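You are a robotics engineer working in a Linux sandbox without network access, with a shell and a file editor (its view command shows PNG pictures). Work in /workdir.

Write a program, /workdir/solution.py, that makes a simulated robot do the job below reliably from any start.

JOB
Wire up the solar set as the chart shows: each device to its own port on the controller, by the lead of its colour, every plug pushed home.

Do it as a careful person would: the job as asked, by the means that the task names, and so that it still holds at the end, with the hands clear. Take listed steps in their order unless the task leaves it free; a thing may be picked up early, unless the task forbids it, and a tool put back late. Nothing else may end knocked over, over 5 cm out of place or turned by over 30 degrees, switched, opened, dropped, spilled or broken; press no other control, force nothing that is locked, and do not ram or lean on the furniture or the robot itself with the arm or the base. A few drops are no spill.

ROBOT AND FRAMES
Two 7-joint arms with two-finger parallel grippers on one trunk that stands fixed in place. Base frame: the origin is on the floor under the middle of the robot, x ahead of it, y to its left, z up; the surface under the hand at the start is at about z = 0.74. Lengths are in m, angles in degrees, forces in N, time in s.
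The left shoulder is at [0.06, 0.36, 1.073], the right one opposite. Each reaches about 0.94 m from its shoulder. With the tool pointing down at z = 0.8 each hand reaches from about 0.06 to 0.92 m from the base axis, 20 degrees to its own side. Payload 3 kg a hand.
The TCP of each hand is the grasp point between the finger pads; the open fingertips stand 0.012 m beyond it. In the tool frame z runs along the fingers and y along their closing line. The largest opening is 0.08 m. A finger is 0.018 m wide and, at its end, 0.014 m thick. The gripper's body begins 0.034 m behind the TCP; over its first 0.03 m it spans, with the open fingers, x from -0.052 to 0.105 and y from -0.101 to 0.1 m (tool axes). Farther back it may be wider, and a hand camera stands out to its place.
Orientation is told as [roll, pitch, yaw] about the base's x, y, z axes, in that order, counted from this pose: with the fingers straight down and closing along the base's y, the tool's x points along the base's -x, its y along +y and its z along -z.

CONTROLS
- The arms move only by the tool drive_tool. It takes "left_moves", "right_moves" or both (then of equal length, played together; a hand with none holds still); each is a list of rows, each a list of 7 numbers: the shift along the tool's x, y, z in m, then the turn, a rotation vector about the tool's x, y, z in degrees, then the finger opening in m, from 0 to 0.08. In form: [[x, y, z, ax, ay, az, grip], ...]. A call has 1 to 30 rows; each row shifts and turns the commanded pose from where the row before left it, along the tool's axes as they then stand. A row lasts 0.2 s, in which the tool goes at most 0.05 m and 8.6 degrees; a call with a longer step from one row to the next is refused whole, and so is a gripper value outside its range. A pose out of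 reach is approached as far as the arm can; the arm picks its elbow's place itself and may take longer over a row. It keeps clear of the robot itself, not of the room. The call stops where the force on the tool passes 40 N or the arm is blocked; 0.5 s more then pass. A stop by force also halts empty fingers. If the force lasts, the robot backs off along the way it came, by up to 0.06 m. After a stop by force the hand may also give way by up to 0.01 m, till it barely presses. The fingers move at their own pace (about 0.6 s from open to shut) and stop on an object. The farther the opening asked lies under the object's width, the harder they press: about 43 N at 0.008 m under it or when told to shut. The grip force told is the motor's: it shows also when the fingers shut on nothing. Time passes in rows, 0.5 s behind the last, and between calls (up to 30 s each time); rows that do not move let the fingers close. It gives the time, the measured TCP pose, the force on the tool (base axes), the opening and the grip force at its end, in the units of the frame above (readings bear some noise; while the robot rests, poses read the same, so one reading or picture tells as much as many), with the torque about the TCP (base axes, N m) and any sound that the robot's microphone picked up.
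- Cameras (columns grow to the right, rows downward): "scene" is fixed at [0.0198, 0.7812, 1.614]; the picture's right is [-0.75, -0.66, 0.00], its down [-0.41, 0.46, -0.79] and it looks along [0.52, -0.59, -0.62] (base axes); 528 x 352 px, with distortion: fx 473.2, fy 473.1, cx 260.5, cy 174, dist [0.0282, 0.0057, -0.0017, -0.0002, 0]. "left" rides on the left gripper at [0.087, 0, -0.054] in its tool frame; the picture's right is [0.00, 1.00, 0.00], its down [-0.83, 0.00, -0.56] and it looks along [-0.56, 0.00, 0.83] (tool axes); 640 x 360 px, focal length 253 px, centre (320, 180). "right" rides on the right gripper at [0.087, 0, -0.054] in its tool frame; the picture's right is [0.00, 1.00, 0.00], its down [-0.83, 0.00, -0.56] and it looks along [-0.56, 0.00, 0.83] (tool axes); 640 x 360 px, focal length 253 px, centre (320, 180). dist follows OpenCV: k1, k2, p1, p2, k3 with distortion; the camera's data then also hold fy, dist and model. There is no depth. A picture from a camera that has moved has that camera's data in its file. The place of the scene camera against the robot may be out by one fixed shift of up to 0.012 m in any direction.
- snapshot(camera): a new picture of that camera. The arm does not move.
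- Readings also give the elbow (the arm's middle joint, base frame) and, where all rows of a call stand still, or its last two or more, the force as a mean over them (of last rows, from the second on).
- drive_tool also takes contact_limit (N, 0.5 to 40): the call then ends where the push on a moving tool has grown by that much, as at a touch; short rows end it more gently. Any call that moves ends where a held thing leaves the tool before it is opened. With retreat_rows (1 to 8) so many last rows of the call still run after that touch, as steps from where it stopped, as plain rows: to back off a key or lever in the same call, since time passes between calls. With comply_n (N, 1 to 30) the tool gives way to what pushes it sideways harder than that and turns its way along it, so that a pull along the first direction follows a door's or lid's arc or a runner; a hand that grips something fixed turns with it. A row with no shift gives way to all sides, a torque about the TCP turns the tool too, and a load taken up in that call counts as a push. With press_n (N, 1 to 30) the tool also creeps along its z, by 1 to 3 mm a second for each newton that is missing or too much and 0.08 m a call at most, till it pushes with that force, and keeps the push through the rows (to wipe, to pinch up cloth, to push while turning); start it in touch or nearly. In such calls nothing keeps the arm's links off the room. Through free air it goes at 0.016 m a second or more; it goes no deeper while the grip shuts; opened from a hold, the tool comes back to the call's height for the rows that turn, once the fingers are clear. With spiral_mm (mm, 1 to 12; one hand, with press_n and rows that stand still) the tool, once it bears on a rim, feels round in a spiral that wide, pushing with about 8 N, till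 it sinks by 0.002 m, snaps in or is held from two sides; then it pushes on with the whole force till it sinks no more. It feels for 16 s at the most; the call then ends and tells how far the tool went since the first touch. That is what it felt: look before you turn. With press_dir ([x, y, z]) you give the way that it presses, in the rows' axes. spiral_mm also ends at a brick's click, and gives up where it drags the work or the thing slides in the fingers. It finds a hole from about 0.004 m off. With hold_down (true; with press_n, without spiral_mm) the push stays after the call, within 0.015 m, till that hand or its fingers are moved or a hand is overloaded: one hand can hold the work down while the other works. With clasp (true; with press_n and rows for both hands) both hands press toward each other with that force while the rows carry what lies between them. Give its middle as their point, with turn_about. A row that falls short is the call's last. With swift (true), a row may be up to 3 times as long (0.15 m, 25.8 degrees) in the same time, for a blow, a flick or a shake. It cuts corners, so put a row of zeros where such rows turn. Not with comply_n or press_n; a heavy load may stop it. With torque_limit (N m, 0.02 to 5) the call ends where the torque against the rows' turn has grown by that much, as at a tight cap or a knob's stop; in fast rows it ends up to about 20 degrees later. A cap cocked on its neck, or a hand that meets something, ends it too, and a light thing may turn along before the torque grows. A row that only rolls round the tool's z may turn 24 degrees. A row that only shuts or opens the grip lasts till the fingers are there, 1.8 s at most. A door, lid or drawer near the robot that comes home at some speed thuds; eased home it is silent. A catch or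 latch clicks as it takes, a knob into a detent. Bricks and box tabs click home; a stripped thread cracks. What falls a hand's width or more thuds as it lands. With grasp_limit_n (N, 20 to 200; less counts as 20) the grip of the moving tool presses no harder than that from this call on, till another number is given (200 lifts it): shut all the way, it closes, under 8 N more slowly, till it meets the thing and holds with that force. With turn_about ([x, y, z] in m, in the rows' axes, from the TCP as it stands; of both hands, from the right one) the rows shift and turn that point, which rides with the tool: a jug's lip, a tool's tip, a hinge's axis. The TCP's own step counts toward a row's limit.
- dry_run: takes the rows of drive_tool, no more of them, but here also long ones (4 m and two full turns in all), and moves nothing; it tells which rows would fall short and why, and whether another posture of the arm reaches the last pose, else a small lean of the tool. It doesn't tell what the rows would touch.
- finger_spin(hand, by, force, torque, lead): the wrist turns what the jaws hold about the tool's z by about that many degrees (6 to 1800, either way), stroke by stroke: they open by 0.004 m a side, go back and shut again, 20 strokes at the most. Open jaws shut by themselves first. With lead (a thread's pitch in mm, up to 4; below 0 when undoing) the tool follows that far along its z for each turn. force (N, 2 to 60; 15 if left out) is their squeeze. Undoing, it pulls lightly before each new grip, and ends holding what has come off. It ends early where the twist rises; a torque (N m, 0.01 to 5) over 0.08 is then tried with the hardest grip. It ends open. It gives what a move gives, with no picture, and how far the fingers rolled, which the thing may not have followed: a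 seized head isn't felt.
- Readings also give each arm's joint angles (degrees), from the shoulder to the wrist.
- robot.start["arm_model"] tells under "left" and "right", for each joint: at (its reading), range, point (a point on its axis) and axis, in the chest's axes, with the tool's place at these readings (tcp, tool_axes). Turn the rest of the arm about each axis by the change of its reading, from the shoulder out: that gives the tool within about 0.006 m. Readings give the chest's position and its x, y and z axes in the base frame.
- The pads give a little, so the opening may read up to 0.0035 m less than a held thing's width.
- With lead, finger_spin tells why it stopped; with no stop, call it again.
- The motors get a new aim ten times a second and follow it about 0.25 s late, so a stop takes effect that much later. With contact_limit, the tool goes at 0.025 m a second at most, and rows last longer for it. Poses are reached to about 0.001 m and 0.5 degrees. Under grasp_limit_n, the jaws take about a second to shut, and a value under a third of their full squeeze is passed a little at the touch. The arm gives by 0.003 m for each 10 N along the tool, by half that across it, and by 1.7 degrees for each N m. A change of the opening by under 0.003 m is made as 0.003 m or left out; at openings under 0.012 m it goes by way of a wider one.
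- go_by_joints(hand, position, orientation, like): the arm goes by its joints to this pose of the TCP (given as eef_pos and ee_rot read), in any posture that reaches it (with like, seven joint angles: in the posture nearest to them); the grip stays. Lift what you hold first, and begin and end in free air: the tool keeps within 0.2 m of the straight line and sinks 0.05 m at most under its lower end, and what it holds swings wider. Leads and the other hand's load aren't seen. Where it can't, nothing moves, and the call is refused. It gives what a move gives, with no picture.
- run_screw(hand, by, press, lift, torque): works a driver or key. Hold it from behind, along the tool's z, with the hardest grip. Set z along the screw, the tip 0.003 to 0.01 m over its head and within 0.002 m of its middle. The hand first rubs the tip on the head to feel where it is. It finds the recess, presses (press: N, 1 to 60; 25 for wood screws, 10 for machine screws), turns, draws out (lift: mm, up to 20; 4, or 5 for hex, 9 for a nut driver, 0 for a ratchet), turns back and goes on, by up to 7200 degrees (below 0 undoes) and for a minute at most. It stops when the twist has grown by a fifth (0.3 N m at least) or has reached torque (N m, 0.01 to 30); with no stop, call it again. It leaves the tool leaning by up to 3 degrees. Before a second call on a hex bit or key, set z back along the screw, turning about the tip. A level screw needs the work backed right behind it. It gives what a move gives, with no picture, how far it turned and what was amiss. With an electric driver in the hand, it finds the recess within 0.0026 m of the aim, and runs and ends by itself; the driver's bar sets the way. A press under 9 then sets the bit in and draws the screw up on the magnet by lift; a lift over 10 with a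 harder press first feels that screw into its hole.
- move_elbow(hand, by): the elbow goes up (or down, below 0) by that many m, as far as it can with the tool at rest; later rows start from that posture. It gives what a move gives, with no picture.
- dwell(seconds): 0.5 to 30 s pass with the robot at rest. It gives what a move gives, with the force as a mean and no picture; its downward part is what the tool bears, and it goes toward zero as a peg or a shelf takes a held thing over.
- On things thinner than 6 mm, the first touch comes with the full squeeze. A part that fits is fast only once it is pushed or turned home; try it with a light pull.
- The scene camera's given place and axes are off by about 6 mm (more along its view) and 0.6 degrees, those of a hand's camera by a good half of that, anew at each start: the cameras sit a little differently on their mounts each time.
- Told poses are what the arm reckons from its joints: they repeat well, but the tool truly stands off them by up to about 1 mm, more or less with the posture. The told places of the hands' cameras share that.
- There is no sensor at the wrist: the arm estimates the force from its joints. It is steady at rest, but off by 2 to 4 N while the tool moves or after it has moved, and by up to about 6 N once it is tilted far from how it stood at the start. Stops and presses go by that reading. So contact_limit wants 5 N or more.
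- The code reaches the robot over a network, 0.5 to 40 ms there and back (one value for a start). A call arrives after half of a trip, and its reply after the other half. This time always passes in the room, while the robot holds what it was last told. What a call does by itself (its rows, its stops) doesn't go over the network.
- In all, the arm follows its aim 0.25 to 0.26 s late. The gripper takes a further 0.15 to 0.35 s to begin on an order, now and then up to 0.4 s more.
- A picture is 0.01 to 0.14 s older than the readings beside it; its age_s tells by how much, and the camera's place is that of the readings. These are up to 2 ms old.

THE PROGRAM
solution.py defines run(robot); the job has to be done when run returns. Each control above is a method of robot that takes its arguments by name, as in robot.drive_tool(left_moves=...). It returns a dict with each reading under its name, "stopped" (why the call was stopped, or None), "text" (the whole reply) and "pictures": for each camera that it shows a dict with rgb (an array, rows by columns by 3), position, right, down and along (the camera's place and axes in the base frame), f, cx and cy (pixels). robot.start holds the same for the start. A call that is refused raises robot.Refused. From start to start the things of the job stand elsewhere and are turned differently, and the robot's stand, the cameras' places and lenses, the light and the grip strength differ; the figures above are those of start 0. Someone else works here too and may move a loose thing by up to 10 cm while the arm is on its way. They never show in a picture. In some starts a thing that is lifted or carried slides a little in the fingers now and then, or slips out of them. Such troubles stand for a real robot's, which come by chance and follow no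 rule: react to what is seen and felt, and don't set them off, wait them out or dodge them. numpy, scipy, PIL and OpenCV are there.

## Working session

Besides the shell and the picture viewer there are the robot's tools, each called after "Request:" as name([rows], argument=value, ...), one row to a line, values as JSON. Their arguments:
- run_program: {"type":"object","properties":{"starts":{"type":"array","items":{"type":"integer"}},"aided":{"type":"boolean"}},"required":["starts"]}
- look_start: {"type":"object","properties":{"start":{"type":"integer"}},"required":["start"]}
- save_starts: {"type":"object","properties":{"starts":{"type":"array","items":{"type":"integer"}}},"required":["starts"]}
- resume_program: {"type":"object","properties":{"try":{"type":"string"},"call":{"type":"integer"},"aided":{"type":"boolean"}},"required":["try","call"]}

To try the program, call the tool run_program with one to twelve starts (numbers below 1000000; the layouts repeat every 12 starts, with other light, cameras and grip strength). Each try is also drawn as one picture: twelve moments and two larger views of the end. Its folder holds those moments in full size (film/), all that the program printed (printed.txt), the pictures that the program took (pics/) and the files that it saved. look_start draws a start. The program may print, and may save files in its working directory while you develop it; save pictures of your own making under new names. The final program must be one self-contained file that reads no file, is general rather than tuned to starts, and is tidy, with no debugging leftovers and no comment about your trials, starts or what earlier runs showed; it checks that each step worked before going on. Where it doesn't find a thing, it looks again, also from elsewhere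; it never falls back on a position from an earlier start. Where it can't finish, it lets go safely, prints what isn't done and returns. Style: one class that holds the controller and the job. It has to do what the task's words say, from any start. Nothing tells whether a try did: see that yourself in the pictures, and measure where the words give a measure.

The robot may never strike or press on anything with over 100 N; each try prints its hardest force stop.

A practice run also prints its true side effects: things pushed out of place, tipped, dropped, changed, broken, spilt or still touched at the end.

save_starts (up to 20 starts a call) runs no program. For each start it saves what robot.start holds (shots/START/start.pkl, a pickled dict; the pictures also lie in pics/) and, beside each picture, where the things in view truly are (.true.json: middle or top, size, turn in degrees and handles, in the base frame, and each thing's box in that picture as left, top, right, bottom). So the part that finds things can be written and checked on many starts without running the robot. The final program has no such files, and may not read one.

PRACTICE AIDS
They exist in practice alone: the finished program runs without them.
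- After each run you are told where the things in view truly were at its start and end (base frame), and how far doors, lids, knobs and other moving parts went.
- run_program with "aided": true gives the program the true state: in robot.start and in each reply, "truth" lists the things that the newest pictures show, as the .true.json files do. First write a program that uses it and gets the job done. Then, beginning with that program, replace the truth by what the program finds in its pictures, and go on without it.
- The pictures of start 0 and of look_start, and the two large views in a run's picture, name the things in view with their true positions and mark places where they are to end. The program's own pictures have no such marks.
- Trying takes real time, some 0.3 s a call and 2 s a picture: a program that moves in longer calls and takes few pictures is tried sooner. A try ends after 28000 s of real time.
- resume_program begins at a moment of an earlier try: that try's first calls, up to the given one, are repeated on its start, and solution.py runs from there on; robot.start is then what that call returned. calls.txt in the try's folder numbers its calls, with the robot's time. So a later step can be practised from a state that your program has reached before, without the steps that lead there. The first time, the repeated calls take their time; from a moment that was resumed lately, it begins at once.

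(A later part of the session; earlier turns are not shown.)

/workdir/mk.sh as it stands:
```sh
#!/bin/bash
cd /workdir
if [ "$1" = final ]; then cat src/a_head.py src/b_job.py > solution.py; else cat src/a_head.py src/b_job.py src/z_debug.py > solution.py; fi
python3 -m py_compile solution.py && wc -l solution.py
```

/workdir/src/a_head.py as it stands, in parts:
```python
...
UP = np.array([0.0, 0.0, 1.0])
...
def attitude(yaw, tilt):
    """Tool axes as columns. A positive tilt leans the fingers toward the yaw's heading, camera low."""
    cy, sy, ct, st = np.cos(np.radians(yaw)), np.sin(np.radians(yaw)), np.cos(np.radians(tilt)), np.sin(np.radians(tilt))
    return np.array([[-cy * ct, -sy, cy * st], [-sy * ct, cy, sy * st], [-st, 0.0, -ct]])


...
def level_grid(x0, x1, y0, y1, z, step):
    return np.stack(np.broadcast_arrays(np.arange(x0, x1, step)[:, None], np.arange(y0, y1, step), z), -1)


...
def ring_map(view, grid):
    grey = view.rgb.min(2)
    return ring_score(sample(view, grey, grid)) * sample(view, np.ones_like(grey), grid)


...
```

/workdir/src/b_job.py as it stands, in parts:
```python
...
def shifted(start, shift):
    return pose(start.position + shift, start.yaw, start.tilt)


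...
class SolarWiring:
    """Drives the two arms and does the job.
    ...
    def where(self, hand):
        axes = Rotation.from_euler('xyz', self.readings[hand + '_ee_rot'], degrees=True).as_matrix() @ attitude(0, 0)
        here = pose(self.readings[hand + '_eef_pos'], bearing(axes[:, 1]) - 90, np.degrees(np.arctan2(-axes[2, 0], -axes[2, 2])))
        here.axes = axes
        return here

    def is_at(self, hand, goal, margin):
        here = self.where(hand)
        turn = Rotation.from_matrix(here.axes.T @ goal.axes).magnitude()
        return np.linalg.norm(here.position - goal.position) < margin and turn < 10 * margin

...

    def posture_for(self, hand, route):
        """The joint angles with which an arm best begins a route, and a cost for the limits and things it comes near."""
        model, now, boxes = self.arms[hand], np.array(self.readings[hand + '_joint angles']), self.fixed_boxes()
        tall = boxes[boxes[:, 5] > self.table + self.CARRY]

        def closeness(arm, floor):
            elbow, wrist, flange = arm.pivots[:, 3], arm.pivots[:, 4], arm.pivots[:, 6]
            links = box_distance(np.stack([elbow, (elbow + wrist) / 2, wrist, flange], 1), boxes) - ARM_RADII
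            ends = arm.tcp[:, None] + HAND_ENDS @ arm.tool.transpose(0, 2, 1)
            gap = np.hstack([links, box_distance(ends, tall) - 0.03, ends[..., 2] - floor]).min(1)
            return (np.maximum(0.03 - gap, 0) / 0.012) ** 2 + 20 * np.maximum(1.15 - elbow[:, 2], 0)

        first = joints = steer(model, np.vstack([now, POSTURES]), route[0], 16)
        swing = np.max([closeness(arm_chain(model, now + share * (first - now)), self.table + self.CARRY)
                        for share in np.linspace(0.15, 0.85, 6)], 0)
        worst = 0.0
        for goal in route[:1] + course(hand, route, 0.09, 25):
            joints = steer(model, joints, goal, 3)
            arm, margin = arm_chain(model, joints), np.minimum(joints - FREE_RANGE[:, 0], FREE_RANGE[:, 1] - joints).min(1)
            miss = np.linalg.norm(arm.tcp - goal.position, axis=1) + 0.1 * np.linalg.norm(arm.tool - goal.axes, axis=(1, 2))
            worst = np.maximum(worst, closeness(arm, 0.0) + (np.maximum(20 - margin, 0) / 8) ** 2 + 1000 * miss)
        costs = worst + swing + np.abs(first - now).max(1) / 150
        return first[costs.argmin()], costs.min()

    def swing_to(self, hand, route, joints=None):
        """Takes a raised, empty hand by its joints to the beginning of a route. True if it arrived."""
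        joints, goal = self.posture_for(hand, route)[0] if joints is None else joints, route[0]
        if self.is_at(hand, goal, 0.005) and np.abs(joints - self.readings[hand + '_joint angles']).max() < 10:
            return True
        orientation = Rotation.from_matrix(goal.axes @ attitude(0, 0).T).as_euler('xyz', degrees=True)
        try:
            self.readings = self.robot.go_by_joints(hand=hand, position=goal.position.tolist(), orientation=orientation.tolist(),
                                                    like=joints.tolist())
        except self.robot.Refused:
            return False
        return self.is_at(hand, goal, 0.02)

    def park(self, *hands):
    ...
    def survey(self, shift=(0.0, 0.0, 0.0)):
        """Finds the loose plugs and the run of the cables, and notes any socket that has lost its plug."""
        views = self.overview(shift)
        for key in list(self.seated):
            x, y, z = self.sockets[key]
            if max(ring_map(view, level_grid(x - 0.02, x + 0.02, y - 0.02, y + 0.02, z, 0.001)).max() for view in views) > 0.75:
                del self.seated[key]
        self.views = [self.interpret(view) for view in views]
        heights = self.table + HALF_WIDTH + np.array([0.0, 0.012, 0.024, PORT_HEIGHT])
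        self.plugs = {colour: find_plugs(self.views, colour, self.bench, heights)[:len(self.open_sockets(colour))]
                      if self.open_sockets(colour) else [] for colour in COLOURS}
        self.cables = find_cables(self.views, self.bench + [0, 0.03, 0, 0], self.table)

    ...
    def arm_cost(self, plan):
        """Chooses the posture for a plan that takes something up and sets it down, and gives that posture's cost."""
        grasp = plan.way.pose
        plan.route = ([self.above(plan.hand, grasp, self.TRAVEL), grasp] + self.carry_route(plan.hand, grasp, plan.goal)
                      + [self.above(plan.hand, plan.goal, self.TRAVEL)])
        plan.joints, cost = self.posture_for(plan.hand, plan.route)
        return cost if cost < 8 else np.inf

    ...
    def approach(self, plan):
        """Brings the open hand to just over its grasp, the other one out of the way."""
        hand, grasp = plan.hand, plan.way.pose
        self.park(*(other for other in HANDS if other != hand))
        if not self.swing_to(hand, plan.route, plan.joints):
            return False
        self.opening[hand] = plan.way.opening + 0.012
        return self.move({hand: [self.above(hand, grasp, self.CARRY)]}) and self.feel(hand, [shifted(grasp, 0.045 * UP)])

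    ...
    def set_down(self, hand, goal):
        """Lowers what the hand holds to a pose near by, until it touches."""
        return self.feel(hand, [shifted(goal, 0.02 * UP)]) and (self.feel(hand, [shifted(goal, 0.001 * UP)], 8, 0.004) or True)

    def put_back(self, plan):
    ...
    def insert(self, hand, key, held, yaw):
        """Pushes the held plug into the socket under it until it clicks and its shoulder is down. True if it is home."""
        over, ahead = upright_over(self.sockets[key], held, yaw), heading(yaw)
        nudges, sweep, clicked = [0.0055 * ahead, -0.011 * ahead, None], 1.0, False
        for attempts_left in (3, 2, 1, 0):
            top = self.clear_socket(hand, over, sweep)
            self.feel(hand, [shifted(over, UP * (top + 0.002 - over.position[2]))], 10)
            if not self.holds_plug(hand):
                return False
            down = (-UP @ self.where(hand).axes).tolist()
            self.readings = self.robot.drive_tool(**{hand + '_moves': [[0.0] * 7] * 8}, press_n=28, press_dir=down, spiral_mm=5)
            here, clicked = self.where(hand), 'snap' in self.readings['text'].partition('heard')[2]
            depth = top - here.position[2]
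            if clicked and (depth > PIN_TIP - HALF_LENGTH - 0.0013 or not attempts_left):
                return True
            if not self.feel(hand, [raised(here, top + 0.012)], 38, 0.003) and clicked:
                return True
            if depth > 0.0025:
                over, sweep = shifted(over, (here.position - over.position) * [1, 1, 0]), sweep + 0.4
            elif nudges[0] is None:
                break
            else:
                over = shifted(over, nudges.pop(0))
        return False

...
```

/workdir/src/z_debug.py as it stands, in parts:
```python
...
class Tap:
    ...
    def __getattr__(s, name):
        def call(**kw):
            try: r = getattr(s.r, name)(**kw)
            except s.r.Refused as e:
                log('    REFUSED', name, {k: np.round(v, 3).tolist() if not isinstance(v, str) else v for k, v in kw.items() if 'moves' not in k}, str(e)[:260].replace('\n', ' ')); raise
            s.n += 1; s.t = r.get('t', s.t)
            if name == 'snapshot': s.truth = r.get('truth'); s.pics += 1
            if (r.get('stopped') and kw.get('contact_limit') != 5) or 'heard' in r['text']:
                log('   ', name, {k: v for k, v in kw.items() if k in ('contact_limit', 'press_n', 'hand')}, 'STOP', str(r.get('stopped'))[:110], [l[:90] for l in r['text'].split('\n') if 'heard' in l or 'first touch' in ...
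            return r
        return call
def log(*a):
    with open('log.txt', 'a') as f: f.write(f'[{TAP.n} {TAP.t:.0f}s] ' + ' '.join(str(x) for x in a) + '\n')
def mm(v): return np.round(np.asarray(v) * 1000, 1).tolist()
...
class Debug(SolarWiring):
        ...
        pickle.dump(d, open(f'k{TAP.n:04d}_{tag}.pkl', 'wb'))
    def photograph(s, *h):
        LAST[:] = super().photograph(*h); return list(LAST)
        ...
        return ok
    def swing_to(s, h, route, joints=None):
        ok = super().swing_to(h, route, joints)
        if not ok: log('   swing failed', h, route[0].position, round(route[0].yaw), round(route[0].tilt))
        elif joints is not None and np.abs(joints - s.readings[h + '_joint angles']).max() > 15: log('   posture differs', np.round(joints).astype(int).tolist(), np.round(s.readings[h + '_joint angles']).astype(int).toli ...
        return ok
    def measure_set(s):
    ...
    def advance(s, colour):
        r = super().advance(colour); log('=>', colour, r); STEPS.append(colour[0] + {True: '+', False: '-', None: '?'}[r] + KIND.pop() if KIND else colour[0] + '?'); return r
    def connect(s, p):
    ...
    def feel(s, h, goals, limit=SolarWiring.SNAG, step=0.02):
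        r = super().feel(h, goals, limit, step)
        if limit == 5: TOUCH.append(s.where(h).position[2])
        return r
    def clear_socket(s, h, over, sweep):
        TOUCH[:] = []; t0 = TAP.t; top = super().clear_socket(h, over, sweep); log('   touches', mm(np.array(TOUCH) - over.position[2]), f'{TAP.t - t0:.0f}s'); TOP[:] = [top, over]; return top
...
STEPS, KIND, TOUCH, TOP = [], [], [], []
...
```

```bash
cd /workdir && ls runs/009_start5/*fail* && cat dev/hv.py dev/sv.py; sed -n 380,425p runs/009_start5/calls.txt | cut -c1-200 | head -20
```

```text
runs/009_start5/k0423_insertfail.pkl
runs/009_start5/k0567_insertfail.pkl
runs/009_start5/k0593_takefail.pkl
runs/009_start5/k0691_insertfail.pkl
runs/009_start5/k1283_takefail.pkl
from off import *
ims=[]
for a in sys.argv[1:]:
    run,n=a.split(':');f=glob.glob(f'/workdir/runs/{run}/k{int(n):04d}*')[0];d=pickle.load(open(f,'rb'))
    im=np.ascontiguousarray(cv2.imdecode(d['views'][0]['rgb'],1)[::-1,::-1,::-1][20:300,200:440]);cv2.putText(im,n,(5,270),0,0.6,(0,255,255),2);ims.append(im)
sheet(ims,6,'a',1.3)
from off import *
# usage: sv.py run tag first count [cols] [view]
run,tag,a,n=sys.argv[1],sys.argv[2],int(sys.argv[3]),int(sys.argv[4]);cols=int(sys.argv[5]) if len(sys.argv)>5 else 3
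ims=[]
for f in [f for f in files(run,tag) if int(f.split('/k')[-1][:4])>=a][:n]:
    d=pickle.load(open(f,'rb'));V=d['views']
    if len(sys.argv)>6: W=[V[int(k)] for k in sys.argv[6]]
    else: W=[min(V,key=lambda w:abs(w['position'][1]-d['state']['centre'][1]-0.03))]
    for w in W:
        im=np.ascontiguousarray(cv2.imdecode(w['rgb'],1)[::-1,::-1,::-1]);cv2.putText(im,f.split('/k')[-1][:4],(5,350),0,0.8,(0,255,255),2);ims.append(im)
sheet(ims,cols,'a')
380 809.1 s snapshot
381 825.9 s drive_tool
382 827.0 s drive_tool
383 828.0 s dwell
384 830.9 s drive_tool
385 837.1 s drive_tool
386 838.0 s drive_tool
387 839.0 s dwell
388 841.0 s drive_tool
389 842.1 s drive_tool
390 851.3 s drive_tool
391 853.2 s drive_tool
392 854.3 s drive_tool
393 855.3 s dwell
394 858.2 s drive_tool
395 866.5 s drive_tool
396 867.5 s drive_tool
397 868.5 s dwell
398 870.6 s drive_tool
399 871.6 s drive_tool
```

```bash
cd /workdir/dev && python3 hv.py 009_start5:380 009_start5:423 009_start5:452 009_start5:524 009_start5:567 009_start5:648 009_start5:691 009_start3:77 009_start6:113 009_start6:362 009_start0:549 009_start0:174 2>&1 | tail -3; ls ../runs/009_start0/*held* | head -3; grep -n -B1 -A1 -E "^(86|87|88) " ../runs/009_start3/calls.txt
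```

```text
    run,n=a.split(':');f=glob.glob(f'/workdir/runs/{run}/k{int(n):04d}*')[0];d=pickle.load(open(f,'rb'))
                         ~~~~~~~~~~~~~~~~~~~~~~~~~~~~~~~~~~~~~~~~~~~~~~~~^^^
IndexError: list index out of range
../runs/009_start0/k0077_held.pkl
../runs/009_start0/k0113_held.pkl
../runs/009_start0/k0173_held.pkl
85-85 143.9 s drive_tool
86:86 144.9 s drive_tool
87:87 162.3 s drive_tool
88:88 164.4 s drive_tool
89-89 165.4 s drive_tool
```

```bash
cd /workdir/dev && python3 hv.py 009_start5:380 009_start5:423 009_start5:452 009_start5:524 009_start5:567 009_start5:648 009_start5:691 009_start3:77 009_start6:113 009_start6:362 009_start0:549 009_start0:173 2>&1 | tail -3
```

```text
(no output)
```

View /workdir/v/a.png

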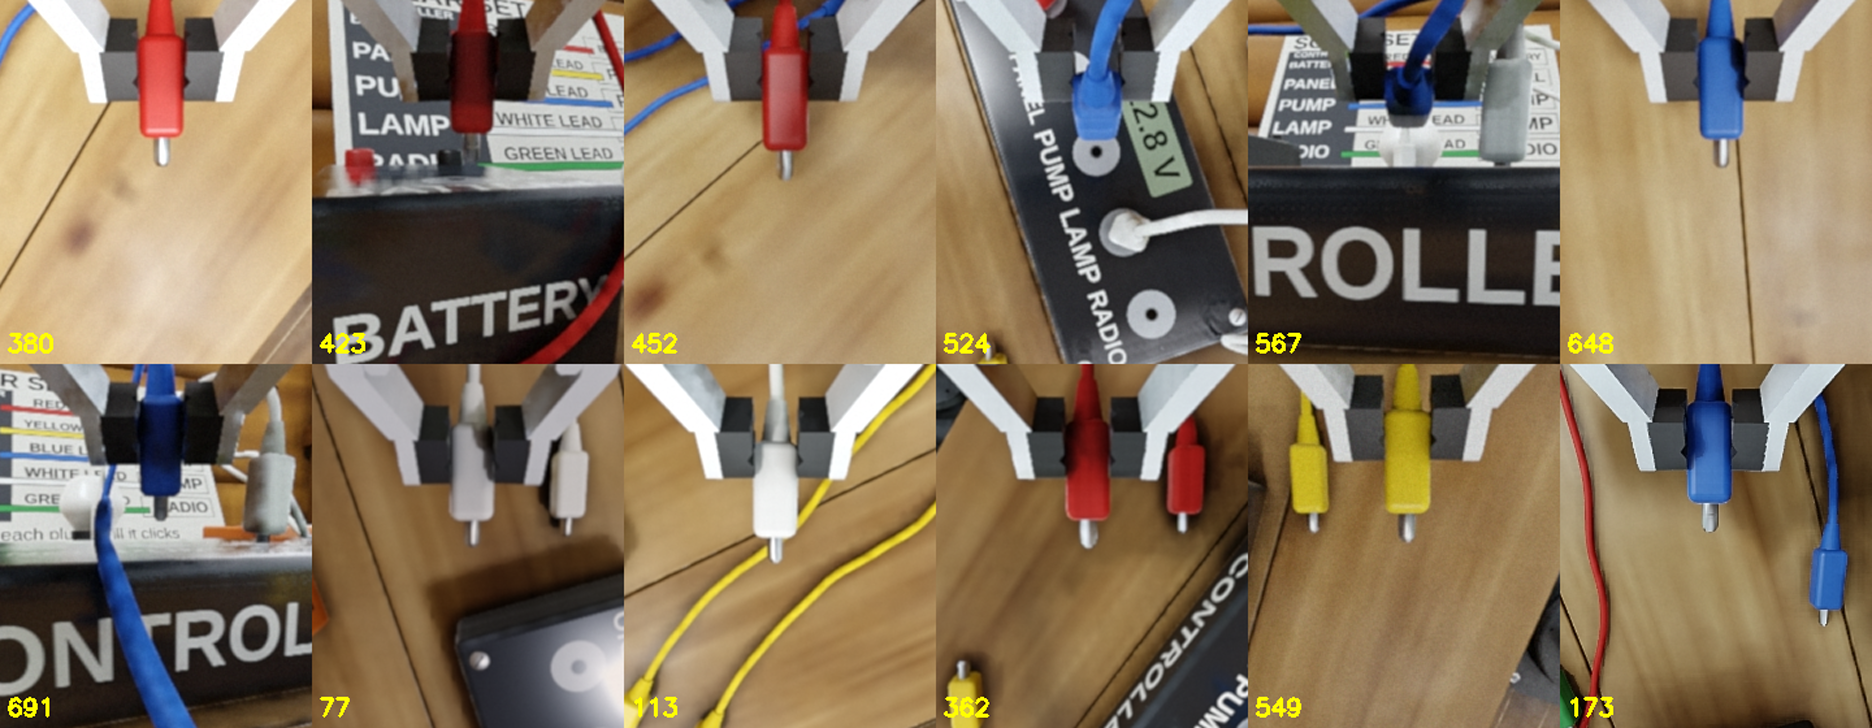

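```bash
cd /workdir && cat src/a_head.py src/b_job.py > solution.py && cat >> solution.py <<'EOF'
def run(robot):
    r = robot.start; h = 'right'
    print(r['text'][:600])
    job = SolarWiring.__new__(SolarWiring); job.robot = robot; job.readings = r
    down = (-UP @ job.where(h).axes).tolist()
    r = robot.drive_tool(**{h + '_moves': [[0.0] * 7] * 8}, press_n=28, press_dir=down, spiral_mm=5)
    print(r['text']); robot.snapshot(camera=h)
    r = robot.drive_tool(**{h + '_moves': [[0.0] * 7] * 8}, press_n=28, press_dir=down)
    print(r['text']); robot.snapshot(camera=h)
EOF
```

```text
(no output)
```

Request:
resume_program(try="009_start3", call=86, aided=true)

```text
start 3: the program ran to its end; ended at 151 s after 4 calls; force stops 0; side effects: white lead b is still touched; picture: runs/010_start3/film.png
truly, at the start (base frame, m): red lead middle [0.688, 0.279, 0.743]; red plug middle [0.623, 0.141, 0.747], turned 72.0 degrees; red plug middle [0.666, 0.135, 0.747], turned -107.0 degrees; yellow lead middle [0.547, -0.308, 0.743]; yellow plug middle [0.515, -0.162, 0.747], turned 95.0 degrees; yellow plug middle [0.559, -0.159, 0.747], turned 81.0 degrees; blue lead middle [0.738, 0.31, 0.744]; blue plug middle [0.71, 0.162, 0.747], turned -18.0 degrees; blue plug middle [0.753, 0.162, 0.747], turned 11.0 degrees; white lead middle [0.632, -0.344, 0.743]; white plug middle [0.653, -0.195, 0.747], turned 71.0 degrees; white plug middle [0.695, -0.208, 0.747], turned 77.0 degrees; green lead middle [0.539, 0.266, 0.743]; green plug middle [0.528, 0.117, 0.747], turned 92.0 degrees; green plug middle [0.572, 0.12, 0.747], turned 97.0 degrees; lingonberry tartlet middle [0.675, 0.48, 0.752], turned -43.0 degrees
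truly, at the end (base frame, m): red lead middle [0.688, 0.279, 0.743]; red plug middle [0.623, 0.141, 0.747], turned 72.0 degrees; red plug middle [0.666, 0.135, 0.747], turned -107.0 degrees; yellow plug middle [0.515, -0.162, 0.747], turned 95.0 degrees; yellow plug middle [0.559, -0.159, 0.747], turned 81.0 degrees; blue lead middle [0.738, 0.31, 0.744]; blue plug middle [0.71, 0.162, 0.747], turned -18.0 degrees; blue plug middle [0.753, 0.162, 0.747], turned 11.0 degrees; white lead middle [0.771, -0.129, 0.798]; white plug middle [0.624, -0.178, 0.748], turned 5.0 degrees; white plug middle [0.675, -0.074, 0.792], turned -21.0 degrees; green lead middle [0.539, 0.266, 0.743]; green plug middle [0.528, 0.117, 0.747], turned 92.0 degrees; green plug middle [0.572, 0.12, 0.747], turned 97.0 degrees; wiring chart middle [1.07, -0.03, 0.873], turned -93.0 degrees; bilberry tartlet middle [0.595, 0.55, 0.752], turned -90.0 degrees
t: 144.9
left_eef_pos: [0.3796, 0.4799, 1.1399]
left_ee_rot: [-0.2, -0.1, 0.2]
left_wrist_force: [-0.3, -0.9, 0.3]
left_moment: [-0.13, 0.05, -0.09]
left_opening: 0.08
left_finger_force: 0.0
left_joint angles: [-19.5, -39.8, -0.9, 145.1, -0.4, 74.7, -19.9]
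left_elbow: [-0.071, 0.315, 1.3691]
right_eef_pos: [0.6666, -0.0703, 0.811]
right_ee_rot: [0.1, -44.7, -19.8]
right_wrist_force: [3.6, 0.0, 1.6]
right_moment: [0.01, -0.05, -0.23]
right_opening: 0.0133
right_finger_force: 33.2
right_joint angles: [83.0, 64.6, -52.1, 113.3, 31.8, 3.6, 47.1]
right_elbow: [0.1623, -0.0631, 1.1629]
right joints 
t: 148.7
left_eef_pos: [0.3795, 0.4799, 1.1399]
left_ee_rot: [-0.2, -0.1, 0.2]
left_wrist_force: [0.1, -1.1, -0.6]
left_mean force: [-0.14, -0.9, 0.29]
left_moment: [-0.09, 0.07, -0.1]
left_opening: 0.08
left_finger_force: 0.0
left_joint angles: [-19.5, -39.8, -0.9, 145.1, -0.4, 74.7, -19.9]
left_elbow: [-0.071, 0.315, 1.3691]
right_eef_pos: [0.6647, -0.07, 0.7993]
right_ee_rot: [0.2, -47.3, -20.4]
right_wrist_force: [2.9, -0.9, 4.6]
right_mean force: [1.44, -0.81, 13.37]
right_moment: [0.15, 0.18, -0.06]
right_opening: 0.0133
right_finger_force: 33.3
right_joint angles: [84.7, 68.8, -53.0, 112.9, 32.9, 2.4, 50.1]
right_elbow: [0.1551, -0.0552, 1.1411]
right joints allow a turn about the tool's z of: [90.0, -340.0]
the right tool went since the first touch: [-0.0011, 0.0006, -0.0072]
chest position: [0.0, 0.0001, 1.0731]
chest axes: [[1.0, 0.0, 0.0001], [0.0, 1.0, 0.0], [-0.0001, 0.0, 1.0]]
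heard: snap
stopped in row 8 (right hand): it sank and bears again, or is held from two sides; the commanded pose is now the measured one
t: 150.9
left_eef_pos: [0.379, 0.4797, 1.14]
left_ee_rot: [-0.2, -0.1, 0.2]
left_wrist_force: [0.4, -1.2, -0.5]
left_mean force: [0.29, -1.19, -0.52]
left_moment: [-0.06, 0.14, -0.12]
left_opening: 0.08
left_finger_force: 0.1
left_joint angles: [-19.5, -39.8, -0.9, 145.1, -0.4, 74.7, -19.9]
left_elbow: [-0.071, 0.315, 1.3691]
right_eef_pos: [0.6648, -0.0699, 0.7992]
right_ee_rot: [0.6, -47.7, -20.9]
right_wrist_force: [-4.3, -4.1, 27.8]
right_mean force: [-3.82, -4.05, 25.15]
right_moment: [0.01, 0.24, -0.15]
right_opening: 0.0133
right_finger_force: 33.2
right_joint angles: [84.8, 69.2, -53.1, 112.7, 33.1, 2.2, 50.5]
right_elbow: [0.1538, -0.0541, 1.139]
right joints allow a turn about the tool's z of: [90.0, -340.0]
chest position: [-0.0005, -0.0001, 1.073]
chest axes: [[1.0, 0.0, 0.0007], [0.0, 1.0, 0.0], [-0.0007, 0.0, 1.0]]
```

```bash
cd /workdir && python3 - <<'EOF'
import re
p='src/b_job.py';s=open(p).read()
def sub(a,b):
    global s
    assert s.count(a)==1,(s.count(a),a)
    s=s.replace(a,b)
sub('''    def posture_for(self, hand, route):
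        """The joint angles with which an arm best begins a route, and a cost for the limits and things it comes near."""''',
'''    def postures(self, hand, route):
        """The postures in which an arm can begin a route, the best first, with costs for the limits and things it comes near."""''')
sub('''        return first[costs.argmin()], costs.min()

    def swing_to(self, hand, route, joints=None):
        """Takes a raised, empty hand by its joints to the beginning of a route. True if it arrived."""
        joints, goal = self.posture_for(hand, route)[0] if joints is None else joints, route[0]
        if self.is_at(hand, goal, 0.005) and np.abs(joints - self.readings[hand + '_joint angles']).max() < 10:
            return True
        orientation = Rotation.from_matrix(goal.axes @ attitude(0, 0).T).as_euler('xyz', degrees=True)
        try:
            self.readings = self.robot.go_by_joints(hand=hand, position=goal.position.tolist(), orientation=orientation.tolist(),
                                                    like=joints.tolist())
        except self.robot.Refused:
            return False
        return self.is_at(hand, goal, 0.02)
''','''        return [Record(joints=first[k], cost=costs[k]) for k in np.argsort(costs)]

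    def swing_to(self, hand, route):
        """Takes a raised, empty hand by its joints to the beginning of a route. True if it arrived."""
        goal, postures = route[0], self.postures(hand, route)
        orientation = Rotation.from_matrix(goal.axes @ attitude(0, 0).T).as_euler('xyz', degrees=True)
        for posture in (each for each in postures if each.cost < postures[0].cost + 4):
            if self.is_at(hand, goal, 0.005) and np.abs(posture.joints - self.readings[hand + '_joint angles']).max() < 10:
                return True
            try:
                self.readings = self.robot.go_by_joints(hand=hand, position=goal.position.tolist(), orientation=orientation.tolist(),
                                                        like=posture.joints.tolist())
                return self.is_at(hand, goal, 0.02)
            except self.robot.Refused:
                continue
        return False
''')
sub('''        """Chooses the posture for a plan that takes something up and sets it down, and gives that posture's cost."""''',
'''        """Lays out the route of a plan that takes something up and sets it down, and gives the cost of the best posture for it."""''')
sub('''        plan.joints, cost = self.posture_for(plan.hand, plan.route)
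''','''        cost = self.postures(plan.hand, plan.route)[0].cost
''')
sub('self.swing_to(hand, plan.route, plan.joints)','self.swing_to(hand, plan.route)')
sub('''            if max(ring_map(view, level_grid(x - 0.02, x + 0.02, y - 0.02, y + 0.02, z, 0.001)).max() for view in views) > 0.75:
''','''            grid = level_grid(x - 0.02, x + 0.02, y - 0.02, y + 0.02, z, 0.001)
            if max(ring_map(view, grid)[17:24, 17:24].max() for view in views) > 0.95:
''')
sub('''        return self.feel(hand, [shifted(goal, 0.02 * UP)]) and (self.feel(hand, [shifted(goal, 0.001 * UP)], 8, 0.004) or True)
''','''        arrived = self.feel(hand, [shifted(goal, 0.02 * UP)])
        if arrived:
            self.feel(hand, [shifted(goal, 0.001 * UP)], 8, 0.004)
        return arrived
''')
sub("nudges, sweep, clicked = [0.0055 * ahead, -0.011 * ahead, None], 1.0, False\n        for attempts_left in (3, 2, 1, 0):",
    "nudges, sweep, clicked = [0.0 * ahead, 0.004 * ahead, -0.008 * ahead, None], 1.0, False\n        for attempts_left in (4, 3, 2, 1, 0):")
open(p,'w').write(s)
p='src/z_debug.py';s=open(p).read()
sub('''            if (r.get('stopped') and''','''            if 'spiral_mm' in kw:
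                h = [k for k in kw if 'moves' in k][0][:-6]; T = r['text']
                log('    SPIRAL', f'{s.t - t0:.1f}s', 'depth', mm(TOP[0] - r[h + '_eef_pos'][2]), 'went', [l.split(':')[1] for l in T.split('\\n') if 'first touch:' in l], 'snap' if 'snap' in T.partition('heard')[2] else '', 'F', r[h + '_wrist_force'], 'rot', mm((np.array(r[h + '_ee_rot']) - s.last[h + '_ee_rot']) / 1000), str(r.get('stopped')).partition('):')[2][:50], T.split('\\n')[-1][:120] if not r.get('stopped') else '')
            elif (r.get('stopped') and''')
sub('''            s.n += 1; s.t = r.get('t', s.t)''','''            t0 = s.t; s.n += 1; s.t = r.get('t', s.t)''')
sub('''            return r
        return call''','''            if name != 'snapshot': s.last = r
            return r
        return call''')
sub('''    def swing_to(s, h, route, joints=None):
        ok = super().swing_to(h, route, joints)''','''    def swing_to(s, h, route):
        ok = super().swing_to(h, route)''')
sub('''        elif joints is not None and np.abs(joints - s.readings[h + '_joint angles']).max() > 15: log('   posture differs', np.round(joints).astype(int).tolist(), np.round(s.readings[h + '_joint angles']).astype(int).tolist())
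''','')
sub('''        if limit == 5: TOUCH.append(s.where(h).position[2])
''','''        if limit == 5: TOUCH.append(s.where(h).position[2])
        elif not r and limit >= 10: s.shots(h, 'snag')
''')
sub('''    def photograph(s, *h):''','''    def shots(s, h, tag):
        ims = [TAP.snapshot(camera=c)['pictures'][c]['rgb'][::-1 if c != 'scene' else 1, ::-1 if c != 'scene' else 1, ::-1][:352] for c in (h, 'scene')]
        cv2.imwrite(f'x{TAP.n:04d}_{tag}.jpg', np.hstack(ims))
    def photograph(s, *h):''')
sub('''        r = super().advance(colour);''','''        if len(STEPS) >= 24: raise RuntimeError('too many steps')
        r = super().advance(colour);''')
open(p,'w').write(s)
EOF
./mk.sh
```

```text
1273 solution.py
```

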